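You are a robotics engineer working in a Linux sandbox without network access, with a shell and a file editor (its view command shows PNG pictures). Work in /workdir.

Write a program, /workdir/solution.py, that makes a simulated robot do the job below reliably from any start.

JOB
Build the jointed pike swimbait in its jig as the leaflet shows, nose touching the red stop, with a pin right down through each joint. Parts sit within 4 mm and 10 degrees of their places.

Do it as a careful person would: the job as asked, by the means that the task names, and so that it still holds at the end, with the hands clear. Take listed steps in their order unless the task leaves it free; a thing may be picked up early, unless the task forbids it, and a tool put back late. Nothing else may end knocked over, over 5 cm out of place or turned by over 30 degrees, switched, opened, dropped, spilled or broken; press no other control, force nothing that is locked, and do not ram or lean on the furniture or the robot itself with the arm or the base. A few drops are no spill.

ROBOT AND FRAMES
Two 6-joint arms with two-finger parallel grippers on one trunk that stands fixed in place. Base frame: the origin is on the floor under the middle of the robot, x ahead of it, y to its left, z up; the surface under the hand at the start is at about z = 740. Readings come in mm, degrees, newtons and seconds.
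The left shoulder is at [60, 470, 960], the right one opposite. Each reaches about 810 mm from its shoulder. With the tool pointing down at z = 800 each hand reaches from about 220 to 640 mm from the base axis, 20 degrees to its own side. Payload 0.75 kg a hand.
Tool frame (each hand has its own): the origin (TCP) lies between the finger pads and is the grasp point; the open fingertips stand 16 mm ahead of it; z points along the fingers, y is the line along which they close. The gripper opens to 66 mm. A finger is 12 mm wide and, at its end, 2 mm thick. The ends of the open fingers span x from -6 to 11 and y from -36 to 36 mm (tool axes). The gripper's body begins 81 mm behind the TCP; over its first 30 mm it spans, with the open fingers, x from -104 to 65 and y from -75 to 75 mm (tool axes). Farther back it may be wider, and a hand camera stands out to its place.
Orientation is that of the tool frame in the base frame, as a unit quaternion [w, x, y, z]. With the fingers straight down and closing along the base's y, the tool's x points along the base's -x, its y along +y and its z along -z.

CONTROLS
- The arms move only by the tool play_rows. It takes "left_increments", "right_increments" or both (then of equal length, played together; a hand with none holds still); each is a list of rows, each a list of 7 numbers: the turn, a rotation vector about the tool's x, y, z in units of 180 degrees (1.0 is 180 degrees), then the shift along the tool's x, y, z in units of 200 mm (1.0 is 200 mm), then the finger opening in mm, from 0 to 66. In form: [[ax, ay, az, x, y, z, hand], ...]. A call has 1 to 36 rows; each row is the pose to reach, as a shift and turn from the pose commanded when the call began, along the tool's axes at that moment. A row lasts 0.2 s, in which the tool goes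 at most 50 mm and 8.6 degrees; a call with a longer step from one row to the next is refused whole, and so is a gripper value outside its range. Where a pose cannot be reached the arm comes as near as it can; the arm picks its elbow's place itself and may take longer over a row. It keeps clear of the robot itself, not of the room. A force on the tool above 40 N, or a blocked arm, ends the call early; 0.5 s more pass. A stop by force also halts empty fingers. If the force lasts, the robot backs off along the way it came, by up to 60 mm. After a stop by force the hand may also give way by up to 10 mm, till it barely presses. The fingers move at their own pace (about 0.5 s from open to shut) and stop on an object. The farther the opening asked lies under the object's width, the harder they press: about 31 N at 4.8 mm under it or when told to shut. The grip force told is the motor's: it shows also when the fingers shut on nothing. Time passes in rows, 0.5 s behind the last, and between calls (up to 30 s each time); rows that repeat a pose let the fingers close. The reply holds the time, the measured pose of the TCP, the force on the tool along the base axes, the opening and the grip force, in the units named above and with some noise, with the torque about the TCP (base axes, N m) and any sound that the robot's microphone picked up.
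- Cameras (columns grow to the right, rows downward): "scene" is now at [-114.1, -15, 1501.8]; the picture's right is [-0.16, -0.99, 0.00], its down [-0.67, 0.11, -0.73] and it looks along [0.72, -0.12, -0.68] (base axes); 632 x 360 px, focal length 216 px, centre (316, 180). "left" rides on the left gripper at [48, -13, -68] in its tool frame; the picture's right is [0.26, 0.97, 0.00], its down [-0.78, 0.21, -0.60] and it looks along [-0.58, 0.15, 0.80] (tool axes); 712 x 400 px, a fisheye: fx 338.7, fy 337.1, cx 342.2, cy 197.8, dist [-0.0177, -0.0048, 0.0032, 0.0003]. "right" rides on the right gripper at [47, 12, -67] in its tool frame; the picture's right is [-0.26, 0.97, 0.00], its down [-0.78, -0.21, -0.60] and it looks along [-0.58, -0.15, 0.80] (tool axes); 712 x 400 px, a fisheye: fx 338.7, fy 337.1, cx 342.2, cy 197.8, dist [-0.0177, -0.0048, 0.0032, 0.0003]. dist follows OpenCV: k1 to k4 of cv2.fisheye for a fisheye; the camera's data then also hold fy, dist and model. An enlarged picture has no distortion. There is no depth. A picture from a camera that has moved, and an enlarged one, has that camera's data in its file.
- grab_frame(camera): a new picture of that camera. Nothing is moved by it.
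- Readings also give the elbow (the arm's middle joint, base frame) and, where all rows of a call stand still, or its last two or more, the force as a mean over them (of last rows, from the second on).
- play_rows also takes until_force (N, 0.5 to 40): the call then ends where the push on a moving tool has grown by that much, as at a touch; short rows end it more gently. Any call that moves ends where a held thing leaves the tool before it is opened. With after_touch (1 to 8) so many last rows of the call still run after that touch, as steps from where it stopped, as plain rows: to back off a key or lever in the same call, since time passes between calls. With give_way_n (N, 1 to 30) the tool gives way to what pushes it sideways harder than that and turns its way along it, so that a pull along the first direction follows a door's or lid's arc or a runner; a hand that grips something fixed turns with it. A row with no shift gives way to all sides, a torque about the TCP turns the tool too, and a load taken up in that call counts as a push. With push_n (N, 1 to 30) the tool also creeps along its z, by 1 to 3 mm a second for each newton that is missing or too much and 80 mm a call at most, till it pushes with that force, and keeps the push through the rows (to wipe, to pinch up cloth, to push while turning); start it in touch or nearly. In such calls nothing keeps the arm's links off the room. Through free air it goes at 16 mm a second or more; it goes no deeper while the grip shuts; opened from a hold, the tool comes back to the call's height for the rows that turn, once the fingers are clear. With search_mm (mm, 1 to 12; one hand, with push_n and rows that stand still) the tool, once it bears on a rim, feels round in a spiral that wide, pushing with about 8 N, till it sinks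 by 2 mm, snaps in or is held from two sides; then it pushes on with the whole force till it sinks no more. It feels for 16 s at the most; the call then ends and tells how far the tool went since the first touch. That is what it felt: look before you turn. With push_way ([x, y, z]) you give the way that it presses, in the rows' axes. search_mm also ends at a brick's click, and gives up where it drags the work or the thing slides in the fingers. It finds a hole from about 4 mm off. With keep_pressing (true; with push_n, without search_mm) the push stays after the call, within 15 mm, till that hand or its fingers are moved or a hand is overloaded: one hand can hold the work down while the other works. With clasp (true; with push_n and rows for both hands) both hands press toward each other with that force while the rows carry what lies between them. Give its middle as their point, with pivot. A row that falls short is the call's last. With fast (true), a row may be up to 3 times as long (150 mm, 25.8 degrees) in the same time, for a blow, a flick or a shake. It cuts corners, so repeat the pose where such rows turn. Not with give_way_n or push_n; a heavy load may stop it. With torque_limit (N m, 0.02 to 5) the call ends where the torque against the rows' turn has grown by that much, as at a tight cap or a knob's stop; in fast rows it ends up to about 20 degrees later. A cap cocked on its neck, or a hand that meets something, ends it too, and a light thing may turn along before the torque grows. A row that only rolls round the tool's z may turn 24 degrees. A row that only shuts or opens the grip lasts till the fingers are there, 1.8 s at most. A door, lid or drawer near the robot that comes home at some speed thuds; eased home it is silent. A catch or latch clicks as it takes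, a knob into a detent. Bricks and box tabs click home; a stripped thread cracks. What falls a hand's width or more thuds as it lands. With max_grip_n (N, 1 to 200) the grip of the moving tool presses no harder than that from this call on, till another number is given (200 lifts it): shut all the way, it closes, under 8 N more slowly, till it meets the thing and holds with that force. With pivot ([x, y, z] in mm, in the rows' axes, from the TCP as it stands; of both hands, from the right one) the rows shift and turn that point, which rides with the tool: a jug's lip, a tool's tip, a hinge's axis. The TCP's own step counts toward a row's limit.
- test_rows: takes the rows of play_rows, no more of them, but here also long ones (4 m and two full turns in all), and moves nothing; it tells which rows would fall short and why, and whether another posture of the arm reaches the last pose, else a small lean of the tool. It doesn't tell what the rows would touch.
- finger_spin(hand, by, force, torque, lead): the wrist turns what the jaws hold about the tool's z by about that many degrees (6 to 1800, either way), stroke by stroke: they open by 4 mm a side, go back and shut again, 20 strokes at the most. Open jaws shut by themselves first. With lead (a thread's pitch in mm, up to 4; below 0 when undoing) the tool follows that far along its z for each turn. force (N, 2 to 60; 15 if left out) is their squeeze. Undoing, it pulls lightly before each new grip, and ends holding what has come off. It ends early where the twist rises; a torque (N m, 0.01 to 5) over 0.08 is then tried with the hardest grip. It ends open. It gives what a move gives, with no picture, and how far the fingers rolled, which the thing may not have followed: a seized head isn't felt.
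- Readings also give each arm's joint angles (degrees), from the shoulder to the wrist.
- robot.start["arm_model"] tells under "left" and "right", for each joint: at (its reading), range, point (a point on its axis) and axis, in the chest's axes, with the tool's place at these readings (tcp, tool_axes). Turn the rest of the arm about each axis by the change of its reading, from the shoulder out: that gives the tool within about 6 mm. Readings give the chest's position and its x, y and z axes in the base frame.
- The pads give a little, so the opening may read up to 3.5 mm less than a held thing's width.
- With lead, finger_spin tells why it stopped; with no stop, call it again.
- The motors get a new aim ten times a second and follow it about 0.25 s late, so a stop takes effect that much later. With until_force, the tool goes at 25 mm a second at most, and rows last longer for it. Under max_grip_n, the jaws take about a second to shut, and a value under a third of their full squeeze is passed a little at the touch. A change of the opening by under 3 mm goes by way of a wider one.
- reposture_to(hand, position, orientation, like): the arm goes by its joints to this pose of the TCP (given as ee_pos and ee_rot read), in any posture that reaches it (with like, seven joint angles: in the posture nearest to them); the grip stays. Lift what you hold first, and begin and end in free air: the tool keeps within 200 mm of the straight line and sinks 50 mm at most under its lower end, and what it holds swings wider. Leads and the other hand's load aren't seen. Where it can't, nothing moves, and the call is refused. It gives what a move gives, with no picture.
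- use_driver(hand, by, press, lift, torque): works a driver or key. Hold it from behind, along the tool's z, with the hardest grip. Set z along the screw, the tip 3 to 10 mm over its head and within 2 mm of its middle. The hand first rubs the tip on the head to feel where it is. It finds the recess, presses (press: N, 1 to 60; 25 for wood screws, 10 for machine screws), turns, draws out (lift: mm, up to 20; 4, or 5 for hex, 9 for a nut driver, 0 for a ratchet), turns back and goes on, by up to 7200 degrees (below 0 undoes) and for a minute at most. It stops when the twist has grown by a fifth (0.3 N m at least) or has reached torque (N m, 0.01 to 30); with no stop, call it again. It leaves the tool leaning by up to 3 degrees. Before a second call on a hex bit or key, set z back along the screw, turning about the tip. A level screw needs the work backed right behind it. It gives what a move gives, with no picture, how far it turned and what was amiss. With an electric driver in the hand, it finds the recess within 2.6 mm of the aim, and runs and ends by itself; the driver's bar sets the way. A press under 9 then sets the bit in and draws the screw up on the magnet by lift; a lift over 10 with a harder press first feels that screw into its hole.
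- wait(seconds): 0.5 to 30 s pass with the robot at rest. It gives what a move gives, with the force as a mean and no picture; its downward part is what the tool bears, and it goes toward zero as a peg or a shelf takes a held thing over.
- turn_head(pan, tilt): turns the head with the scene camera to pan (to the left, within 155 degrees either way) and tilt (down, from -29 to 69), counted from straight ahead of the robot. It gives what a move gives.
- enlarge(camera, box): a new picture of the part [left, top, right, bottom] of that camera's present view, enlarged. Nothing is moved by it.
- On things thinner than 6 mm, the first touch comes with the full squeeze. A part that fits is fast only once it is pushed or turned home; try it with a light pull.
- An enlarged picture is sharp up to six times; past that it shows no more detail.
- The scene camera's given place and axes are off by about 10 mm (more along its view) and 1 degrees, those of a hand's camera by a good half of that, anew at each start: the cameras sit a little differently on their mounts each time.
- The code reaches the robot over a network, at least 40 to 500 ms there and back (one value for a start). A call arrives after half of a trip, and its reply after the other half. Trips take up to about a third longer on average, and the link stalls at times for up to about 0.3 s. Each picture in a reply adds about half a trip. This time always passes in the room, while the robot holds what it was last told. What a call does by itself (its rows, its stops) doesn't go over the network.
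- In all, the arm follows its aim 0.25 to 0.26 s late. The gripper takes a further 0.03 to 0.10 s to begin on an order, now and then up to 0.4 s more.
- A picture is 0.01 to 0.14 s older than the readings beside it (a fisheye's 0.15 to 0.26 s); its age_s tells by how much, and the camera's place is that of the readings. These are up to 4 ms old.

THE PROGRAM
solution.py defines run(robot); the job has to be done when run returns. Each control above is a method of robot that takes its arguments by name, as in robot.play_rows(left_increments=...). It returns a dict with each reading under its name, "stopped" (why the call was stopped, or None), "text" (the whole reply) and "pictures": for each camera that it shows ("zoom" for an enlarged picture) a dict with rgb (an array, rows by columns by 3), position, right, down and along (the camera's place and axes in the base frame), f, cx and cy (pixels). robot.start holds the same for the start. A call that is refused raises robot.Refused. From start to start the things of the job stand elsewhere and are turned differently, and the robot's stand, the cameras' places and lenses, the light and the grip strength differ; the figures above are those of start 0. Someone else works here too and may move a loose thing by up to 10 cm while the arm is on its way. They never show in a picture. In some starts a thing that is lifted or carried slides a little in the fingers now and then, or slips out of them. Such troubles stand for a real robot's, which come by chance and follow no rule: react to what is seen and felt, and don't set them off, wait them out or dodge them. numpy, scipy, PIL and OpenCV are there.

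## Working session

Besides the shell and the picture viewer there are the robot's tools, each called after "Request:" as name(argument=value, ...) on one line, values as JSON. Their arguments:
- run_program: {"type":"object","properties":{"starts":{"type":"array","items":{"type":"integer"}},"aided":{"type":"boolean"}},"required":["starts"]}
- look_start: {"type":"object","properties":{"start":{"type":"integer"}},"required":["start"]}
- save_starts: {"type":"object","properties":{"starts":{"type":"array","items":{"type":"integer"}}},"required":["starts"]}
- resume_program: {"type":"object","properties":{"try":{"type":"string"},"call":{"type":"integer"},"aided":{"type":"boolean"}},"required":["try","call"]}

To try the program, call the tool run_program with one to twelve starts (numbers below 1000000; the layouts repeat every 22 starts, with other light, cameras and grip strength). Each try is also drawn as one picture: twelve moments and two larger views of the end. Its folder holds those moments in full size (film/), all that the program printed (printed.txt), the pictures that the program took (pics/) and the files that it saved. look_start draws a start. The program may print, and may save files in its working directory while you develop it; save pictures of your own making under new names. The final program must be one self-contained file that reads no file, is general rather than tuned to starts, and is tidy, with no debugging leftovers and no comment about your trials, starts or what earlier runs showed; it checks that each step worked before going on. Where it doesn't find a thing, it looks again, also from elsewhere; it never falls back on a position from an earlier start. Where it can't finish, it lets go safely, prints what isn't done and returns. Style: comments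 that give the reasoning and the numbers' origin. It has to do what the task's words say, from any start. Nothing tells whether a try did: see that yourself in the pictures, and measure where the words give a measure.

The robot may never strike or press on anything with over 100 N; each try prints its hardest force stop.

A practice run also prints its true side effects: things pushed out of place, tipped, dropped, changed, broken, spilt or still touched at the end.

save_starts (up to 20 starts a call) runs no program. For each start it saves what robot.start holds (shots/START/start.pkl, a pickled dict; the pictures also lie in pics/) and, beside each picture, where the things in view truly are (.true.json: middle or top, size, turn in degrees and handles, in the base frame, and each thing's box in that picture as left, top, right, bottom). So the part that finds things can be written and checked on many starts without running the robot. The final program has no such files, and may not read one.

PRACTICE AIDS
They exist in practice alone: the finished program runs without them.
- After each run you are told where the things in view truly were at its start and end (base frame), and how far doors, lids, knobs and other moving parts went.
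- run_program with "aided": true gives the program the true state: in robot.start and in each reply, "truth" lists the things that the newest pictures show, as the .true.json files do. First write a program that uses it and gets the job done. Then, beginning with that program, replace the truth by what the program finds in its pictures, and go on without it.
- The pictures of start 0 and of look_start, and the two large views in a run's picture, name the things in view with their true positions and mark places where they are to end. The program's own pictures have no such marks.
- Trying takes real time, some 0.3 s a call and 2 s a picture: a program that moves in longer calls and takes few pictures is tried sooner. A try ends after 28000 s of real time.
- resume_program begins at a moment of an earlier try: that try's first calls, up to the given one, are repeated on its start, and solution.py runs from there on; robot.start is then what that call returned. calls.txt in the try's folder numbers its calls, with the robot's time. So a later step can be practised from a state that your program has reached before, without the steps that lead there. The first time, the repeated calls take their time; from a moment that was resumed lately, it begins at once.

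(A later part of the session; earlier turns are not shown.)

```bash
cd /workdir && cat src/e_arm.py src/f_find.py
```

```text
# ---------------------------------------------------------------------------------------------
# The arms: their geometry, where they truly are, and how to bring soft joints to a pose.
# ---------------------------------------------------------------------------------------------

DOWN = np.diag([-1.0, 1.0, -1.0])
OPEN = 66.0
PADS = np.array([2.5, 0, 11])  # where the fingers hold small things, in the tool's frame

# The hand as balls [x, y, z, radius] in the tool's frame; a finger's y counts from its inner face.
FINGER_BALLS = np.array(
    [[x, y, z, radius] for z, xs, y, radius in (
        (15, (-1.7, 2.6, 7), 0.6, 1), (10, (-2.7, 2.6, 7), 2.2, 2), (4, (-4, 1.5, 7), 4, 3.2), (-4, (-5, 7), 6.4, 4.6),
        (-14, (-7, 7), 9.3, 6.5), (-26, (-9, 9), 13, 9), (-42, (-11, 15), 16, 12), (-62, (-10, 10), 16, 13))
     for x in xs])
BODY_BALLS = np.array(
    [[x, y, -91, 16] for x in (-7, 7) for y in (-60, -36, -12, 12, 36, 60)]  # the fingers' rail
    + [[50, y, -76, 17] for y in (-12, 12)]  # the camera
    + [[-78, y, -120, 27] for y in (-10, 10)] + [[-42, 0, -120, 20]]  # the mount on the other side
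    + [[0, 0, -125, 33], [0, 0, -165, 40], [0, 0, -200, 45]], float)  # motor and wrist


class Trouble(Exception):
    """A step has not worked out; the message says what was seen."""


class Link:
    """Calls the robot and keeps its newest readings."""

    def __init__(self, robot):
        self.robot, self.readings = robot, dict(robot.start)

    def call(self, control, **arguments):
        reply = getattr(self.robot, control)(**arguments)
        self.readings.update(reply)
        return reply

    def picture(self, camera, box=None):
        reply = self.call('enlarge', camera=camera, box=box) if box else self.call('grab_frame', camera=camera)
        return next(iter(reply['pictures'].values()))


class Arm:
    # Link lengths and joint ranges from robot.start['arm_model']; the upper arm has a kink at its end.
    UPPER, FORE, HAND, KINK = 305.9, 299.6, 199.7, 11.31
    FLANGE = turn(Y, -90) @ DOWN
    # The elbow is kept from straightening and the wrist from passing through its straight posture.
    LOWEST = np.array([-175, -104, 24, -150, 8, -175])
    HIGHEST = np.array([175, 70, 178, 150, 126, 175])
    # Friction, measured by turning each joint to and fro: a joint stops PLAY degrees short of its
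    # command. The arm's weight adds SAG degrees for each degree that the shoulder leans forward.
    PLAY, SAG = np.array([0.28, 0.79, 0.45, 0.17, 0.12, 0.26]), np.array([0, -0.015, 0.005, 0, -0.007, 0])
    # What makes the hand lie off its reading: offsets of the six joints, a shift of the shoulder
    # against the frame that the scene camera set up, a turn of the hand, and a rest that holds nearby.
    NEARBY = slack(1.5, 0.35)
    FIRST_DOUBT = block_diag(np.diag(np.radians([1.5, 1, 1, 2.5, 2.5, 2.5]) ** 2), slack([20, 20, 6], 0.7), NEARBY)

    def __init__(self, link, side):
        self.link, self.side = link, side
        self.outward = 1 if side == 'left' else -1
        self.shoulder = np.array([60, 470 * self.outward, 960.0])
        self.command, self.opening = self.reading, OPEN
        self.errors, self.doubt = np.zeros(18), self.FIRST_DOUBT
        self.last_fix = self.joints(self.reading)
        # In free air a joint's command leads it by bias + taken, where taken lies within the play.
        self.bias, self.taken, self.landings = np.zeros(6), np.zeros(6), 0
        self.lens = View(link.robot.start['pictures'][side])
        self.mount = inverse(self.reading) @ self.lens.pose
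        self.held, self.grasp = None, None  # the thing in the fingers, and how it is held

    # ----- geometry

    def chain(self, angles):
        """For joint angles: a point on each joint's axis, the axes, and the tool's pose."""
        base = turn(Z, angles[..., 0])
        upper = base @ turn(Y, angles[..., 1] + self.KINK - 90)
        fore = base @ turn(Y, angles[..., 1] + angles[..., 2] - 90)
        rolled = fore @ turn(X, angles[..., 3])
        bent = rolled @ turn(Y, angles[..., 4])
        tool = bent @ turn(X, angles[..., 5]) @ self.FLANGE
        elbow = self.shoulder + self.UPPER * upper[..., 0]
        wrist = elbow + self.FORE * fore[..., 0]
        points = np.stack(np.broadcast_arrays(self.shoulder, self.shoulder, elbow, wrist, wrist, wrist), -2)
        axes = np.stack([base[..., 2], base[..., 1], base[..., 1], fore[..., 0], rolled[..., 1], bent[..., 0]], -2)
        return points, axes, pose(wrist + self.HAND * tool[..., 2], tool)

    def joints(self, tool):
        """The joint angles for a pose; if it is too far, the elbow comes out straight."""
        wrist = place_of(tool) - self.HAND * tool[..., :3, 2] - self.shoulder
        reach = np.clip(norm(wrist), 60, self.UPPER + self.FORE - 0.01)
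        heading = np.degrees(np.arctan2(wrist[..., 1], wrist[..., 0]))
        rise = np.degrees(np.arcsin(unit(wrist)[..., 2])
                          + np.arccos((self.UPPER ** 2 + reach ** 2 - self.FORE ** 2) / (2 * self.UPPER * reach)))
        bend = np.degrees(np.arccos((reach ** 2 - self.UPPER ** 2 - self.FORE ** 2) / (2 * self.UPPER * self.FORE)))
        rest = turn(Y, rise - bend) @ turn(Z, -heading) @ axes_of(tool) @ self.FLANGE.T
        hand = np.degrees([np.arctan2(rest[..., 1, 0], -rest[..., 2, 0]), np.arccos(np.clip(rest[..., 0, 0], -1, 1)),
                           np.arctan2(rest[..., 0, 1], rest[..., 0, 2])])
        return np.stack([heading, 90 - self.KINK - rise, bend + self.KINK, *hand], -1)

    def freedom(self, angles):
        """The degrees that are left to the nearest end of a joint's range."""
        return np.minimum(angles - self.LOWEST, self.HIGHEST - angles).min(-1)

    def balls(self, tool, opening, forearm=False):
        """The centres and radii of balls that fill the hand at a pose or at a stack of poses."""
        fingers = [(FINGER_BALLS + [0, opening / 2, 0, 0]) * [1, side, 1, 1] for side in (-1, 1)]
        hand = np.vstack([*fingers, BODY_BALLS])
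        centres, radii = carry(tool, hand[:, :3]), hand[:, 3]
        if forearm:
            elbow, wrist = np.split(self.chain(self.joints(tool))[0][..., 2:4, :], 2, -2)
            centres = np.concatenate([centres, wrist + np.linspace(0.15, 1, 6)[:, None] * (elbow - wrist)], -2)
            radii = np.r_[radii, np.full(6, 45)]
        return centres, radii

    # ----- where the hand truly is

    @property
    def reading(self):
        w, x, y, z = self.link.readings[self.side + '_ee_rot']
        return pose(self.link.readings[self.side + '_ee_pos'], Rotation.from_quat([x, y, z, w]).as_matrix())

    @property
    def width(self):
        return self.link.readings[self.side + '_width']

    @property
    def push(self):
        """How hard the tool presses down, in N."""
        return self.link.readings[self.side + '_wrist_force'][2]

    @property
    def tool(self):
        return self.truth_of(self.reading)

    def effect(self, angles):
        """The tool's twist for each of the 18 errors, and the share of the nearby one that holds here."""
        points, axes, tool = self.chain(angles)
        effect = np.zeros(angles.shape[:-1] + (6, 18))
        effect[..., :6] = np.swapaxes(np.concatenate([np.cross(axes, place_of(tool)[..., None, :] - points), axes], -1), -1, -2)
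        effect[..., :3, 6:9], effect[..., 3:, 9:12], effect[..., 12:] = np.eye(3), axes_of(tool), np.eye(6)
        share = np.exp(-norm((angles - self.last_fix) / [30, 40, 60, 60, 60, 120]))
        return effect, np.where(np.arange(18) < 12, 1, share[..., None])

    def offset(self, reading):
        effect, kept = self.effect(self.joints(reading))
        return (effect @ (kept * self.errors)[..., None])[..., 0]

    def truth_of(self, reading):
        return twisted(reading, self.offset(reading), place_of(reading))

    def reading_for(self, tool, rounds=4):
        reading = tool
        for _ in range(rounds):
            reading = twisted(tool, -self.offset(reading), place_of(tool))
        return reading

    def expected(self):
        """The errors and their covariance as they hold here, and how they move the camera."""
        effect, kept = self.effect(self.joints(self.reading))
        doubt = self.doubt * np.outer(kept, kept)
        doubt[12:, 12:] += (1 - kept[-1] ** 2) * self.NEARBY + slack(0.3, 0.1)
        doubt[6:8, 6:8] += 0.3 ** 2 * np.eye(2)  # the board is loose and may creep
        lever = axes_of(self.tool) @ place_of(self.mount)
        effect[:3] += np.cross(effect[3:].T, lever).T
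        return kept * self.errors, doubt, effect

    def learn(self, view):
        """Kalman step: takes over where a fit has found the camera, for a view just taken."""
        errors, doubt, effect = self.expected()
        before = effect @ doubt @ effect.T
        gain = doubt @ effect.T @ np.linalg.inv(before)
        self.errors = errors + gain @ twist_between(self.tool @ self.mount, view.pose)
        self.doubt = doubt - gain @ (before - view.doubt) @ gain.T
        self.last_fix = self.joints(self.reading)
        self.follow()

    def is_placed(self):
        """Whether the camera's place is known to a few mm here."""
        _, doubt, effect = self.expected()
        return np.trace((effect @ doubt @ effect.T)[:3, :3]) < 4 ** 2

    @property
    def grip(self):
        """The held thing's pose in the tool's frame."""
        return inverse(self.grasp.pose)

    def regard(self, tool):
        """Notes that the held thing was seen where it is, while the tool was at a pose."""
        self.grasp = self.grasp._replace(pose=inverse(self.held.pose) @ tool)

    def follow(self):
        if self.held:
            self.held.pose = self.tool @ self.grip

    # ----- the camera

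    def fingers(self, tool, width=None):
        return [Thing(shape, tool @ pose([0, side * (width or self.width) / 2, 0])) for side, shape in FINGERS.items()]

    def look(self, point=None, width=None):
        """A new picture, if a point is given of a field so many mm wide round it."""
        self.lens.pose = self.tool @ self.mount
        view = View(self.link.picture(self.side, None if point is None else self.lens.box_round(point, width)))
        _, doubt, effect = self.expected()
        view.pose, view.doubt = self.tool @ self.mount, effect @ doubt @ effect.T
        view.riders = [(finger.shape, finger.pose) for finger in self.fingers(inverse(self.mount))]
        self.follow()
        return view

    def find_mount(self, view):
        """The camera sits some mm off its given place. The open fingers in its picture tell where."""
        given, fingers, tips = self.mount, self.fingers(np.eye(4)), np.array([2.5, 0, 8])
        view.riders, tries = [], []
        for back in (-12, -6, 0, 6, 12):
            view.pose = shifted(given, back * unit(place_of(given)))
            for _ in range(2):
                view.pose = shifted(view.pose, tips - carry(slide(view, fingers, 15)[0], tips))
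            fit([view], fingers, {view: (given, slack(6, 0.4))}, 4)
            tries.append((min(view.match(finger)[0] for finger in fingers), view.pose))
        score, mount = max(tries, key=lambda found: found[0])
        if score > 0.5:
            self.mount = mount
        return score > 0.5

    # ----- moving

    def play(self, commands, hold=0, **options):
        """Plays commanded poses, with steps put in where a row would be too long."""
        steps = []
        for goal in commands:
            last = steps[-1] if steps else self.command
            count = int(max(norm(place_of(goal) - place_of(last)) / 48, angle_between(goal, last) / 8.4)) + 1
            steps.extend(between(last, goal, np.arange(1, count + 1) / count))
        steps += steps[-1:] * hold
        for change in np.diff(self.joints(np.array([self.command, *steps])), axis=0):
            self.taken = np.clip(self.taken + change, -self.PLAY, self.PLAY)
        while steps:
            # A row's turn is counted from the call's start and must stay under half a turn.
            batch = list(itertools.takewhile(lambda step: angle_between(step, self.command) < 160, steps[:36]))
            relative = inverse(self.command) @ np.array(batch)
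            rows = np.c_[rotation_vector(relative) / np.pi, place_of(relative) / 200, np.full(len(batch), self.opening)]
            reply = self.link.call('play_rows', **{self.side + '_increments': rows.tolist()}, **options)
            self.command, steps = batch[-1], steps[len(batch):]
            self.follow()
            if reply['stopped'] or 'out of reach' in reply['text']:
                self.command = self.reading
                raise Trouble(f"the {self.side} arm was stopped ({reply['stopped'] or 'out of reach'})")

    def play_joints(self, angles, **options):
        self.play(self.chain(np.clip(angles, self.LOWEST - 6, self.HIGHEST - 0.3))[2], **options)

    def sweep(self, angles):
        """Moves through rows of joint angles in free air, each command ahead by the sag and the play."""
        change = np.diff(angles, axis=0, prepend=[self.joints(self.reading)])
        self.play_joints(angles + self.SAG * angles[:, 1:2] + self.PLAY * np.clip(change / 0.1, -1, 1), hold=1)
        self.bias, self.landings = self.joints(self.command) - self.joints(self.reading) - self.taken, 0

    def turn_joints(self, changes, **options):
        """Turns the joints on from where they are. One that has to turn back first crosses its play."""
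        angles = self.joints(self.reading)
        # A command that is farther ahead than friction explains is pressing on something: ease that off.
        free = self.bias + self.taken
        ahead = np.clip(self.joints(self.command) - angles, free - 1, free + 1)
        crossing = np.where(abs(changes[-1]) > self.PLAY / 6, np.sign(changes[-1]) * self.PLAY - self.taken, 0)
        self.play_joints(angles + ahead + crossing + changes, **options)

    def glide(self, goal, step=8.0, **options):
        """Moves the tool straight to a true pose near by."""
        start, goal = self.reading, self.reading_for(goal)
        count = int(max(norm(place_of(goal) - place_of(start)) / step, angle_between(start, goal) / 4)) + 1
        angles = self.joints(between(start, goal, np.arange(1, count + 1) / count))
        self.turn_joints(angles - self.joints(start), **options)

    def nudge(self, shift, point):
        """Shifts a point of the tool by a few mm, with the least turning of the joints that stick most."""
        points, axes, tool = self.chain(self.joints(self.reading))
        levers = np.radians(np.cross(axes, carry(tool, point) - points))
        ease = levers * np.array([1, 0.4, 1, 0.5, 1, 0.1])[:, None]
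        self.turn_joints((ease @ np.linalg.solve(levers.T @ ease, shift))[None])

    def miss(self, goal, point):
        return carry(goal, point) - carry(self.tool, point)

    def settle(self, goal, point=PADS, within=1.0, height=1.5, tries=8):
        """Brings a point of the tool to its place. Each move ends some tenths of a mm off by chance,
        but a joint at rest stays put: so it corrects by a part of the miss till one try is good."""
        if self.freedom(self.joints(self.reading_for(goal))) < -4:
            raise Trouble(f'the {self.side} arm does not reach')
        for _ in range(tries):
            miss = self.miss(goal, point)
            if norm(miss) > 6 or angle_between(goal, self.tool) > 2:
                self.glide(goal)
            elif norm(miss[:2]) > within or abs(miss[2]) > height:
                self.nudge(miss * np.where(abs(miss) > 1.5, 0.8, 0.5), point)
            else:
                return
        if norm(self.miss(goal, point)) > 6:
            raise Trouble(f'the {self.side} hand stays {norm(self.miss(goal, point)):.0f} mm off its goal')

    def across_play(self, way, share=1.0):
        """The command that takes up the joints' play for going a way, so that the tool sets off straight."""
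        change = self.joints(shifted(self.reading, 5 * way)) - self.joints(self.reading)
        crossing = np.where(abs(change) > self.PLAY / 4, np.sign(change) * self.PLAY - self.taken, 0)
        return self.chain(self.joints(self.command) + share * crossing)[2]

    def outward_at(self, tool):
        return unit((place_of(tool) - self.shoulder) * [1, 1, 0])

    def land(self, goal, point, within, tries=8):
        """Comes down on a pose, ready to go on downward, and goes round again till a point of the tool
        is near enough. The slant takes every joint across its play; it lies where nothing can be touched."""
        slant = 12 * np.cross(Z, self.outward_at(goal)) - 5 * self.outward_at(goal)
        path = np.outer([0, 1, 1, 0.5, 0, 0, 0], slant) + np.outer([28, 40, 40, 28, 16, 6, 0], Z)
        # The waist has no part in going down: backed into the middle of its play, it can't creep on.
        back = np.radians(0.8 * self.PLAY[0]) * np.cross(Z, place_of(goal) - self.shoulder)
        for _ in range(tries):
            # The height scatters most, so it stops short and sinks the rest of the way by the readings.
            reading = self.reading_for(shifted(goal, (4 if self.landings else 8) * Z))
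            angles = self.joints(reading)
            if self.freedom(angles) < -3:
                raise Trouble(f'the {self.side} arm does not reach')
            taken = np.clip(angles - self.joints(shifted(reading, path[1])), -self.PLAY, self.PLAY)
            command = self.chain(angles + self.bias + taken)[2]
            self.play([*shifted(self.across_play(Z), np.outer([0, 6, 22], Z)), *shifted(command, path), shifted(command, back)])
            self.landings += 1
            self.bias = self.bias + (angles - self.joints(self.reading)) / min(self.landings, 3)
            if norm(self.miss(goal, point)[:2]) < within + 0.5:
                self.sink(goal, point, step=5)
                if norm(self.miss(goal, point)[:2]) < within:
                    return True
        return False

    def sink(self, goal, point=PADS, force=4.5, step=3.0):
        """Goes on straight down till a point of the tool is at its goal's height; True if it got there.
        It gives up at a touch. Friction alone reads up to 3 N, and each mm of lag adds about 1 N.
        A hand that presses also drifts outward, and 8 mm of that would roll the fish over."""
        command = self.across_play(-Z, 0.8)
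        lead, start = (place_of(self.reading) - place_of(command))[2], self.miss(goal, point)
        for count in range(20):
            miss = self.miss(goal, point)
            lag = (place_of(self.reading) - place_of(command))[2] - lead
            if count and (self.push > force or lag > force + 3 or norm(miss[:2]) > norm(start[:2]) + 2.5):
                return False
            if miss[2] > -1.2:
                return True
            # In free air too it drifts outward, by 0.08 mm for each mm that it sinks.
            way = 0.5 * miss * [1, 1, 0] - min(-miss[2], step) * (Z + 0.08 * self.outward_at(goal))
            self.play(shifted(command, np.outer([0.5, 1], way)))
            command = self.command
        return False

    def draw_out(self, way, length):
        """Pulls the held part out of its socket; True if it came. A hand that is held back swings inward,
        which locks the part harder. So it goes by short steps, aimed a little outward."""
        start = self.tool
        for _ in range(10):
            risen = -self.miss(start, PADS) @ way
            if risen > length or self.push < -11:  # with more, the board would come along
                break
            self.glide(shifted(start, (risen + 6) * way + 2 * self.outward_at(start)), step=3)
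        return -self.miss(start, PADS) @ way > length

    def relax(self):
        """Stops pressing, so that the hand doesn't jump when it lets go."""
        self.play_joints((self.joints(self.reading) + self.bias)[None])
        self.taken = np.zeros(6)

    def set_fingers(self, opening, force=200):
        self.opening = float(np.clip(opening, 0, OPEN))
        self.play([self.command], hold=1, max_grip_n=force)


# ---------------------------------------------------------------------------------------------
# Finding the bench and the loose parts.
# ---------------------------------------------------------------------------------------------

# How a part can lie: on either flank, and a segment also upright or standing on its rear end.
FLANKS, STANDING = turn(X, np.array([-90, 90])), turn(Y, np.array([0, 90]))
TIPS = spin(np.radians([[a, b, 0] for a in range(-24, 25, 4) for b in range(-24, 25, 4) if np.hypot(a, b) < 25]))


def colour_mask(view, kind):
    """The pixels that have the colour of the mat or of a kind of part. In the view's two colour channels
    the mat reads about (0.15, -0.33), the table (-0.25, 0.4), a segment (0.24, 0.5), a pin's brass head
    (-0.3, 0.8), a fin (-0.8, 0.95) and the stop (-1.3, 0.7)."""
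    _, greenness, yellowness = cv2.GaussianBlur(view.level(0), (0, 0), 1.0).transpose(2, 0, 1)
    if kind == 'mat':
        return (greenness > -0.05) & (yellowness < -0.15)
    if kind in SEGMENTS:
        return (greenness > 0.03) & (yellowness > 0.18)
    if kind == 'pin':
        return (greenness > -0.45) & (yellowness > 0.58)
    return (greenness < -0.5) & (yellowness > -0.8 * greenness)


def patches(mask, least):
    """The pixels of each connected patch that has at least so many, the largest first."""
    count, labels, stats, _ = cv2.connectedComponentsWithStats(np.uint8(mask))
    order = sorted(range(1, count), key=lambda label: -stats[label, cv2.CC_STAT_AREA])
    return [np.argwhere(labels == label)[:, ::-1] for label in order if stats[label, cv2.CC_STAT_AREA] >= least]


def find_bench(view):
    """The bench in a scene picture, or None. The view is moved a little to stand right against it."""
    mats = patches(colour_mask(view, 'mat'), 0.01 * view.size.prod())
    if not mats:
        return None
    flat = view.on_level(cv2.convexHull(np.int32(mats[0]))[:, 0], BOARD_Z)
    corners = cv2.boxPoints(cv2.minAreaRect(np.float32(flat[:, :2])))
    side = max(corners[1] - corners[0], corners[2] - corners[1], key=norm)
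    given, tries = view.pose, []
    for way in (side, -side):
        axes = turn(Z, np.degrees(np.arctan2(way[1], way[0])))
        middle = axes @ [(BOARD[0] + BOARD[1]) / 2, (BOARD[2] + BOARD[3]) / 2, 0]
        bench = Thing(BENCH, pose(np.r_[corners.mean(0), CHANNEL_Z] - middle, axes), slack([30, 30, 0.1], [0.01, 0.01, 3]))
        view.pose = given
        fit([view], [bench], {**beliefs(bench), view: (given, slack(15, 1.2))}, 20)
        tries.append((view.match(bench, within=1.2)[0], bench, view.pose))
    score, bench, view.pose = max(tries, key=lambda found: found[0])
    return bench if score > 0.55 else None


class Ground:
    """The height of the table and of some things that stand on it, on a grid of 1.5 mm."""
    CORNER, CELL, COUNTS, TOP = np.array([150, -750]), 1.5, np.array([500, 1000]), TABLE_Z + 200

    def __init__(self, things):
        self.things, self.heights = things, np.full(self.COUNTS, TABLE_Z)
        for thing in things:
            cells = tuple(grid(*(np.arange(c.min(), c.max() + 1) for c in self.cells(carry(thing.pose, thing.shape.corners)))))
            spots = self.CORNER + self.CELL * (np.transpose(cells) + 0.5)
            above, below = (carry(inverse(thing.pose), np.insert(spots, 2, z, 1)) for z in (self.TOP, 0))
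            for solid in thing.shape.solids:
                enter, leave = span(solid, above, below)
                self.heights[cells] = np.maximum(self.heights[cells], self.TOP * (1 - enter) * (enter < leave))

    def cells(self, points):
        return tuple(np.clip((points[..., k] - self.CORNER[k]) / self.CELL, 0, self.COUNTS[k] - 1).astype(int) for k in (0, 1))

    def under(self, points):
        return self.heights[self.cells(points)]

    def resting(self, shape, axes, spots):
        """How high the middle of a shape comes to lie over each spot, for each of its ways of being turned."""
        offsets = (shape.few - shape.centre) @ np.swapaxes(axes, -1, -2)
        return (self.under(spots[:, None, None] + offsets) - offsets[..., 2]).max(-1)

    def lay(self, view, shape, axes, pixel):
        """The things that show at a pixel and rest on the ground, each tipped so that it lies lowest."""
        levels, tipped = TABLE_Z + np.arange(0, 92, 4), TIPS @ axes
        heights = self.resting(shape, tipped, view.on_level(pixel, levels[:, None]))
        misses = np.r_[np.inf, abs(heights.min(1) - levels), np.inf]
        for index in np.flatnonzero(misses[1:-1] <= np.minimum(np.minimum(misses[:-2], misses[2:]), misses.min() + 3)):
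            axes = tipped[heights[index].argmin()]
            frame = pose(view.on_level(pixel, heights[index].min()) - axes @ shape.centre, axes)
            is_flat = np.ptp(self.under(carry(frame, shape.centre + 1.2 * (shape.few - shape.centre)))) < 2
            yield Thing(shape, frame, slack([10, 10, 0.7], [4, 4, 15]) if is_flat else slack([10, 10, 3], [9, 9, 15]))


def recognise(views, ground, spot, colour, kind):
    """Tries a kind of part in every way that it can lie at a spot of the first view, and fits the best
    ones to all views. colour marks the first view's pixels of its colour. Gives a score and the thing."""
    view, shape, is_big = views[0], SHAPES[kind], kind in SEGMENTS
    around = cv2.circle(np.zeros(colour.shape, np.uint8), np.int32(view.pixels(spot)), int(shape.radius / view.pixel_mm(spot)), 1, -1)
    wanted = colour & (around > 0)
    coloured = np.array([0, 0, -PIN_HEAD / 2]) if kind == 'pin' else shape.centre

    def filling(thing):
        """The share of the colour near by that the thing covers; less if little of it is coloured."""
        cover = view.cover(thing)
        return (cover & wanted).sum() / (wanted.sum() + 1) * min(1, 0.4 + (1 + (kind == 'pin')) * (cover & colour).sum() / (cover.sum() + 1))

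    tries, fits, believed = [], [], beliefs(*views[1:])
    for rest, yaw in itertools.product([*FLANKS, *STANDING] if is_big else FLANKS, np.arange(0, 360, 15 if is_big else 7.5)):
        axes = turn(Z, yaw) @ rest
        for thing in ground.lay(view, shape, axes, view.pixels(spot + axes @ (shape.centre - coloured))):
            motion, score = slide(view, [thing], 16 if is_big else 8)
            thing.pose = motion @ thing.pose
            tries.append((score * filling(thing), axes, view.pixels(thing.centre)))
    for _, axes, pixel in sorted(tries, key=lambda found: -found[0])[:8]:
        for thing in ground.lay(view, shape, axes, pixel):
            for other, (frame, doubt) in believed.items():
                other.pose, other.doubt = frame, doubt
            # A second view tells how far away the thing is, so there the ground counts for less.
            thing.doubt = thing.doubt + slack(3, 5) * bool(believed)
            fit(views, [thing], {**beliefs(thing), **believed}, 8 if believed else 5, ground.things)
            fits.append((np.mean([each.match(thing, ground.things)[0] for each in views]) * np.sqrt(filling(thing)), thing))
    for other, (frame, doubt) in believed.items():
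        other.pose, other.doubt = frame, doubt
    return max(fits, key=lambda found: found[0])
```

```bash
cd /workdir && cat src/g_plan.py
```

```text
# ---------------------------------------------------------------------------------------------
# Planning: what is in the way, which grasps serve, and where a camera gets a clear view.
# ---------------------------------------------------------------------------------------------


class Room:
    """What is believed to be where."""

    def __init__(self, bench, arms):
        self.bench, self.arms, self.parts = bench, arms, {}
        # The leaflet stands at least 25 mm behind the board and leans back; the robot has a base plate.
        self.scenery = [Thing(plain_box(-200, 450, 0, 60, 0, 300), bench.pose @ pose([0, 186, -28], turn(X, -18))),
                        Thing(plain_box(-300, 185, -650, 650, 700, 840), np.eye(4))]
        self.unknown = []  # boxes round what has been sighted but not made out yet

    @property
    def things(self):
        return [self.bench, *self.parts.values()]

    def gaps(self, centres, radii, ignore=()):
        """The least gap between some balls and the room, counted up to 30 mm, for stacks of balls."""
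        radii = np.broadcast_to(radii, centres.shape[:-1])
        gaps = np.minimum(centres[..., 2] - TABLE_Z - radii, 30)
        for thing in self.things + self.scenery + self.unknown:
            if thing not in ignore:
                local = carry(inverse(thing.pose), centres)
                near = np.maximum(thing.shape.low - local, local - thing.shape.high).max(-1) - radii < gaps
                gaps[near] = np.minimum(gaps[near], thing.shape.distance(local[near]) - radii[near])
        return gaps.min(-1)

    def other_than(self, arm):
        return next(other for other in self.arms if other is not arm)

    def gaps_to_other(self, arm, tools):
        """The least gap between the arm, at each of some poses, and the other arm where it is."""
        other = self.other_than(arm)
        (mine, my_radii), (its, its_radii) = arm.balls(tools, OPEN, True), other.balls(other.tool, other.width, True)
        gaps = cdist(mine.reshape(-1, 3), its) - its_radii
        return (gaps.min(1).reshape(mine.shape[:-1]) - my_radii).min(-1)

    def route(self, arm, goal):
        """Rows of joint angles to a pose: straight in the joints, lifted over what is in the way."""
        start, end = arm.joints(arm.reading), arm.joints(arm.reading_for(goal))
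        drawn_in = [0, -25, 25, 0, 0, 0]  # the shoulder back and the elbow bent
        shares = np.linspace(0, 1, 61)
        hump = np.minimum(1, 1.5 * np.sin(np.pi * shares))
        ways = sorted(itertools.product((0, 25, 50, 80, 120), (0, 0.3, 0.6, 1)), key=lambda way: way[0] + 90 * way[1])
        for steepness, (lift, draw) in itertools.product((0, 1), ways):
            # A steep way leaves and arrives straight up and down.
            progress = shares - steepness * np.sin(2 * np.pi * shares) / (2 * np.pi)
            readings = shifted(arm.chain(start + np.outer(progress, end - start) + draw * np.outer(hump, drawn_in))[2],
                               lift * np.outer(hump, Z))
            angles, tools = arm.joints(readings), arm.truth_of(readings)
            gaps = self.gaps(*arm.balls(tools, arm.width, True), [arm.held])
            gaps = np.minimum(gaps, self.gaps_to_other(arm, tools) - 10)
            if arm.held:
                gaps = np.minimum(gaps, self.gaps(carry(tools @ arm.grip, arm.held.shape.surface[::6]), 1, [arm.held]))
            # Under way the arm trails its command, so it needs more room than at either end.
            needed = np.minimum(22, np.minimum(gaps[0] + 60 * shares, gaps[-1] + 60 * shares[::-1]) - 2)
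            limit = min(0, *arm.freedom(angles[[0, -1]])) - 0.1
            if np.all(gaps > needed) and arm.freedom(angles).min() > limit and abs(np.diff(angles, axis=0)).max() < 15:
                rows = np.maximum(norm(np.diff(place_of(tools), axis=0)) / 44, angle_between(tools[1:], tools[:-1]) / 7.6)
                rows = np.r_[0, np.cumsum(rows + 1e-6)]
                # Half a row at the start, and a half and a quarter at the end, ease the arm in and out.
                steps = np.r_[0.5, np.ones(int(rows[-1])), 0.5, 0.25]
                at = np.cumsum(steps) * rows[-1] / steps.sum()
                return np.transpose([np.interp(at, rows, column) for column in angles.T])
        return None

    def strain(self, arm, tools):
        """A cost for being near the ends of the joints' ranges; infinite out of reach."""
        angles = arm.joints(arm.reading_for(tools, 2))
        freedom = arm.freedom(angles)
        stretch = (55 / np.maximum(angles[..., 2], 20)) ** 3  # a stretched arm lands less exactly
        return np.where(freedom > 1.5, 20 / np.maximum(freedom, 1.5) + stretch, np.inf)

    def viewpoints(self, arm, points, across=None, slant=55):
        """Poses from which the hand's camera sees some points, best first: looking so many degrees
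        aslant, and across another view if that is given."""
        heading, tilt, roll, upward, distance = grid(range(0, 360, 15), (0, 20, 40, 55), (0, 60, -60, 120, -120, 180),
                                                     (0, 12, 24), (150, 190, 240))
        axes = turn(Z, heading) @ turn(Y, -tilt) @ DOWN @ turn(Z, roll)
        sights = (axes @ axes_of(arm.mount) @ turn(X, upward))[..., 2]
        eyes = points.mean(0) - sights * distance[:, None]
        tools = pose(eyes - axes @ place_of(arm.mount), axes)
        travel = abs(arm.joints(tools) - arm.joints(arm.reading)).max(-1)
        cost = self.strain(arm, tools) + distance / 40 + travel / 60 + ((angle_of(sights, -Z) - slant) / 20) ** 2
        if across is not None:
            cost += 10 * (unit(sights * [1, 1, 0]) @ unit(across * [1, 1, 0])) ** 2
        other = self.other_than(arm)
        blockers, radii = other.balls(other.tool, other.width, True)
        for index in np.argsort(cost)[:min(400, np.isfinite(cost).sum())]:
            tool, eye = tools[index], eyes[index]
            arm.lens.pose = tool @ arm.mount
            # The other hand needs room to rise.
            if (not arm.lens.shows(points, 25).all() or self.gaps(*arm.balls(tool, OPEN, True)) < 15
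                    or self.gaps_to_other(arm, shifted(tool, np.outer([0, -35], Z))).min() < 30):
                continue
            lines = points[:, None] + np.linspace(0.05, 1, 40)[:, None] * (eye - points[:, None])
            covers = [*arm.fingers(tool), *(thing for thing in self.things if thing.distance(points).min() > 6)]
            if (cdist(lines.reshape(-1, 3), blockers) > radii).all() and not any(c.hides(points, eye).any() for c in covers):
                yield tool


# A way to hold a part: the tool's pose in the part's frame, the width held and the point held.
Grasp = collections.namedtuple('Grasp', 'pose width point')


def grasps_at(point, depth, closing, width, pitches):
    """Grasps of a point at a depth along the fingers, pitched about the closing axis, either way round."""
    upright = np.array([-X, closing, np.cross(-X, closing)]).T
    axes = [turn(closing, pitch) @ upright * [side, side, 1] for side in (1, -1) for pitch in pitches]
    return [Grasp(pose(point - tool @ [PADS[0], 0, depth], tool), width, np.array(point, float)) for tool in axes]


def segment_grasps(flank_x, flank_width, back_x, back_height):
    """Across the flanks where they are widest, or across back and underside, near the centre of mass."""
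    return (grasps_at([flank_x, 0, 22], 11, Y, flank_width, range(0, 360, 10))
            + grasps_at([back_x, 0, back_height / 2], 12, Z, back_height, range(0, 360, 10)))


GRASPS = {
    'head': segment_grasps(47, 26.3, 55, 40.3),
    'chest': segment_grasps(33, 27.8, 33, 44.4),
    'belly': segment_grasps(30, 27.2, 30, 44.4),
    'tail': segment_grasps(27, 23.0, 24, 40.5),
    'pin': grasps_at([0, 0, -PIN_HEAD / 2], 12.5, Y, 7.2, range(-60, -20, 5)),
    'tail fin': [grasp for point in ([16, 0, 2], [24, 0, 2], [34, 0, 3], [45, 0, 13])
                 for grasp in grasps_at(point, 11, Y, 3.7, range(-65, 70, 5))]
    # The bead is round, so the fingers may turn about it till they come near the neck.
    + [grasp._replace(pose=pose(axes=turn(Z, yaw)) @ grasp.pose) for yaw in (-16, -8, 0, 8, 16)
       for grasp in grasps_at([-0.5, 0, 7], 12.5, Y, 6.5, range(-50, -20, 5))],
    'dorsal fin': grasps_at([4, 0, 10], 12, Y, 3.5, range(-65, 70, 5)),
}


def wide_enough(width):
    return min(OPEN, width + 16)


class Station:
    """A place at which a part is taken or left: the part's poses there, any of which will do at its fee.
    The hand comes from rise mm above. At a pick-up the fingers may also come askew, since the part turns
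    as they close. sights are points of the part that have to be steered there by eye. A part that
    slides along its z axis in a socket locks if it is held far from that axis; lever mm cost 1."""

    def __init__(self, poses, fees=0.0, askew=((0, 0),), rise=52.0, sights=None, lever=np.inf):
        self.poses, self.askew = np.reshape(poses, (-1, 4, 4)), np.array(askew, float)
        self.fees, self.rise, self.sights, self.lever = fees * np.ones(len(self.poses)), rise, sights, lever

    def rate(self, room, arm, part, grasps):
        """For each grasp the cost of its best tool pose here, and that pose."""
        holds, widths = np.array([grasp.pose for grasp in grasps]), np.array([grasp.width for grasp in grasps])
        lean, twist = self.askew.T
        skew = pose(PADS) @ pose(axes=turn(X, lean) @ turn(Z, twist)) @ pose(-PADS)
        tools = (self.poses[None, :, None] @ holds[:, None, None] @ skew).reshape(len(grasps), -1, 4, 4)
        tilt = angle_of(tools[..., :3, 2], -Z)
        cost = (tilt / 35) ** 2 + np.add.outer(self.fees, norm(self.askew) / 4 + (norm(self.askew) / 8) ** 2).ravel()
        cost += np.array([[(norm(grasp.point[:2]) / self.lever) ** 2] for grasp in grasps])
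        cost[(tilt > 66) | (abs(tools[..., 2, 1]) > 0.45)] = np.inf
        for height in (0, self.rise):
            usable = np.isfinite(cost)
            cost[usable] += room.strain(arm, shifted(tools[usable], height * Z)) * (0.5 if self.sights is None else 1.5)
        # Only each grasp's best few poses are worth the test for room.
        cost[cost > np.sort(cost, 1)[:, :12][:, -1:]] = np.inf
        for width in np.unique(widths):
            usable = np.isfinite(cost) & (widths == width)[:, None]
            if usable.any():
                way_in = shifted(tools[usable][:, None], np.outer([0, 0.25, 0.5, 1], self.rise * Z))
                centres, radii = arm.balls(way_in, wide_enough(width))
                # The fingers come down beside the part, but the hand's body has to clear the part too.
                body = carry(inverse(self.poses[0]), centres[..., -len(BODY_BALLS):, :])
                gap = np.minimum(room.gaps(centres, radii, [part]), (part.shape.distance(body) - BODY_BALLS[:, 3]).min(-1)).min(-1)
                cost[usable] += np.where(gap > 0, 8 / (1 + np.maximum(gap, 0)), np.inf)
        if self.sights is not None:
            for index, grasp in enumerate(grasps):
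                arm.lens.pose = grasp.pose @ arm.mount
                cost[index] += 12 * (1 - arm.lens.unhidden(self.sights, arm.fingers(grasp.pose, grasp.width)).mean())
        best = cost.argmin(1)
        return cost[np.arange(len(cost)), best], tools[np.arange(len(cost)), best]


def relays(room, part, rests):
    """Free, level spots at which a part can be put down to be taken anew, by the other hand or another way."""
    spots = [[352, y, 0] for y in range(-180, 360, 60)]
    spots += [carry(room.bench.pose, [x, y, 0]) * [1, 1, 0] for x in (-160, -90, 400) for y in (-20, 50)]
    ground, spots = Ground([thing for thing in room.things if thing is not part]), np.array(spots, float)
    x, y = grid(*[np.arange(-60, 61, 5)] * 2)
    around = np.c_[x, y, 0 * x]
    heights = ground.under(spots[:, None] + around)
    spots = spots[(np.ptp(heights[:, norm(around) < 42], axis=1) < 1) & (heights[:, norm(around) < 62].max(1) < BOARD_Z + 1)]
    ways = np.array([turn(Z, yaw) @ rest for rest in rests for yaw in range(0, 360, 30)])
    return [Station(pose(spot + height * Z - axes @ part.shape.centre, axes))
            for spot, row in zip(spots, ground.resting(part.shape, ways, spots)) for axes, height in zip(ways, row)]


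def meetings(room):
    """Poses in the air at which a part can go from hand to hand; near the jig, so that both hands see it."""
    return [Station(pose([room.bench.centre[0] - 70, y, CHANNEL_Z + 110], turn(Z, yaw)), rise=0.0)
            for y in (-40, 20, 80) for yaw in (-105, -90, -75, 75, 90, 105)]


def clashes(arm, grasps):
    """A cost for each pair of grasps that two hands hold at once; infinite where they would touch."""
    centres, radii = map(np.array, zip(*(arm.balls(grasp.pose, grasp.width + 8) for grasp in grasps)))
    gaps = np.array([((cdist(centres.reshape(-1, 3), mine) - radii[0]).min(1).reshape(radii.shape) - radii).min(1)
                     for mine in centres])
    return np.where(gaps > 5, 30 / np.maximum(gaps, 5), np.inf)


class Ways:
    """The cheapest ways of a part to its goal, over up to three of some other stations: those on the
    ground, where any hand may take it anew, and those in the air, where the other hand takes it."""

    def __init__(self, room, part, grasps, goal, others):
        self.room, self.part, self.grasps, self.stations = room, part, grasps, [goal, *others]
        rated = [[station.rate(room, arm, part, grasps) for station in self.stations] for arm in room.arms]
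        # All of these go by arm, station and grasp.
        costs, self.tools = (np.array([[pair[k] for pair in row] for row in rated]) for k in (0, 1))
        in_air = np.array([station.rise == 0 for station in self.stations])
        self.clashes = clashes(room.arms[0], grasps) if in_air.any() else np.zeros((len(grasps),) * 2)
        self.leaving = np.where(np.arange(len(self.stations))[:, None] == 0, costs, np.inf)
        for _ in range(3):
            self.taking = costs + self.leaving.min(1)[:, None]
            after = np.broadcast_to(20 + self.taking.min((0, 2))[:, None], costs.shape).copy()
            after[:, in_air] = (self.taking[::-1, in_air, None] + self.clashes).min(-1)
            after[:, 0] = 0
            self.leaving = costs + after

    def pick_up(self, start):
        """From a station: the cost, the hand that takes the part, its grasp and its tool's pose."""
        costs, tools = zip(*(start.rate(self.room, arm, self.part, self.grasps) for arm in self.room.arms))
        costs = costs + self.leaving.min(1)
        hand, grasp = np.unravel_index(costs.argmin(), costs.shape)
        return costs.min(), self.room.arms[hand], self.grasps[grasp], tools[hand][grasp]

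    def next_stop(self, arm):
        """For a hand that has the last grasp: the cost, the next station, the tool's pose there, and
        the other hand's grasp in case it takes the part there."""
        hand = self.room.arms.index(arm)
        stop = self.leaving[hand, :, -1].argmin()
        grasp = self.grasps[(self.taking[1 - hand, stop] + self.clashes[-1]).argmin()]
        return self.leaving[hand, stop, -1], self.stations[stop], self.tools[hand, stop, -1], grasp
```

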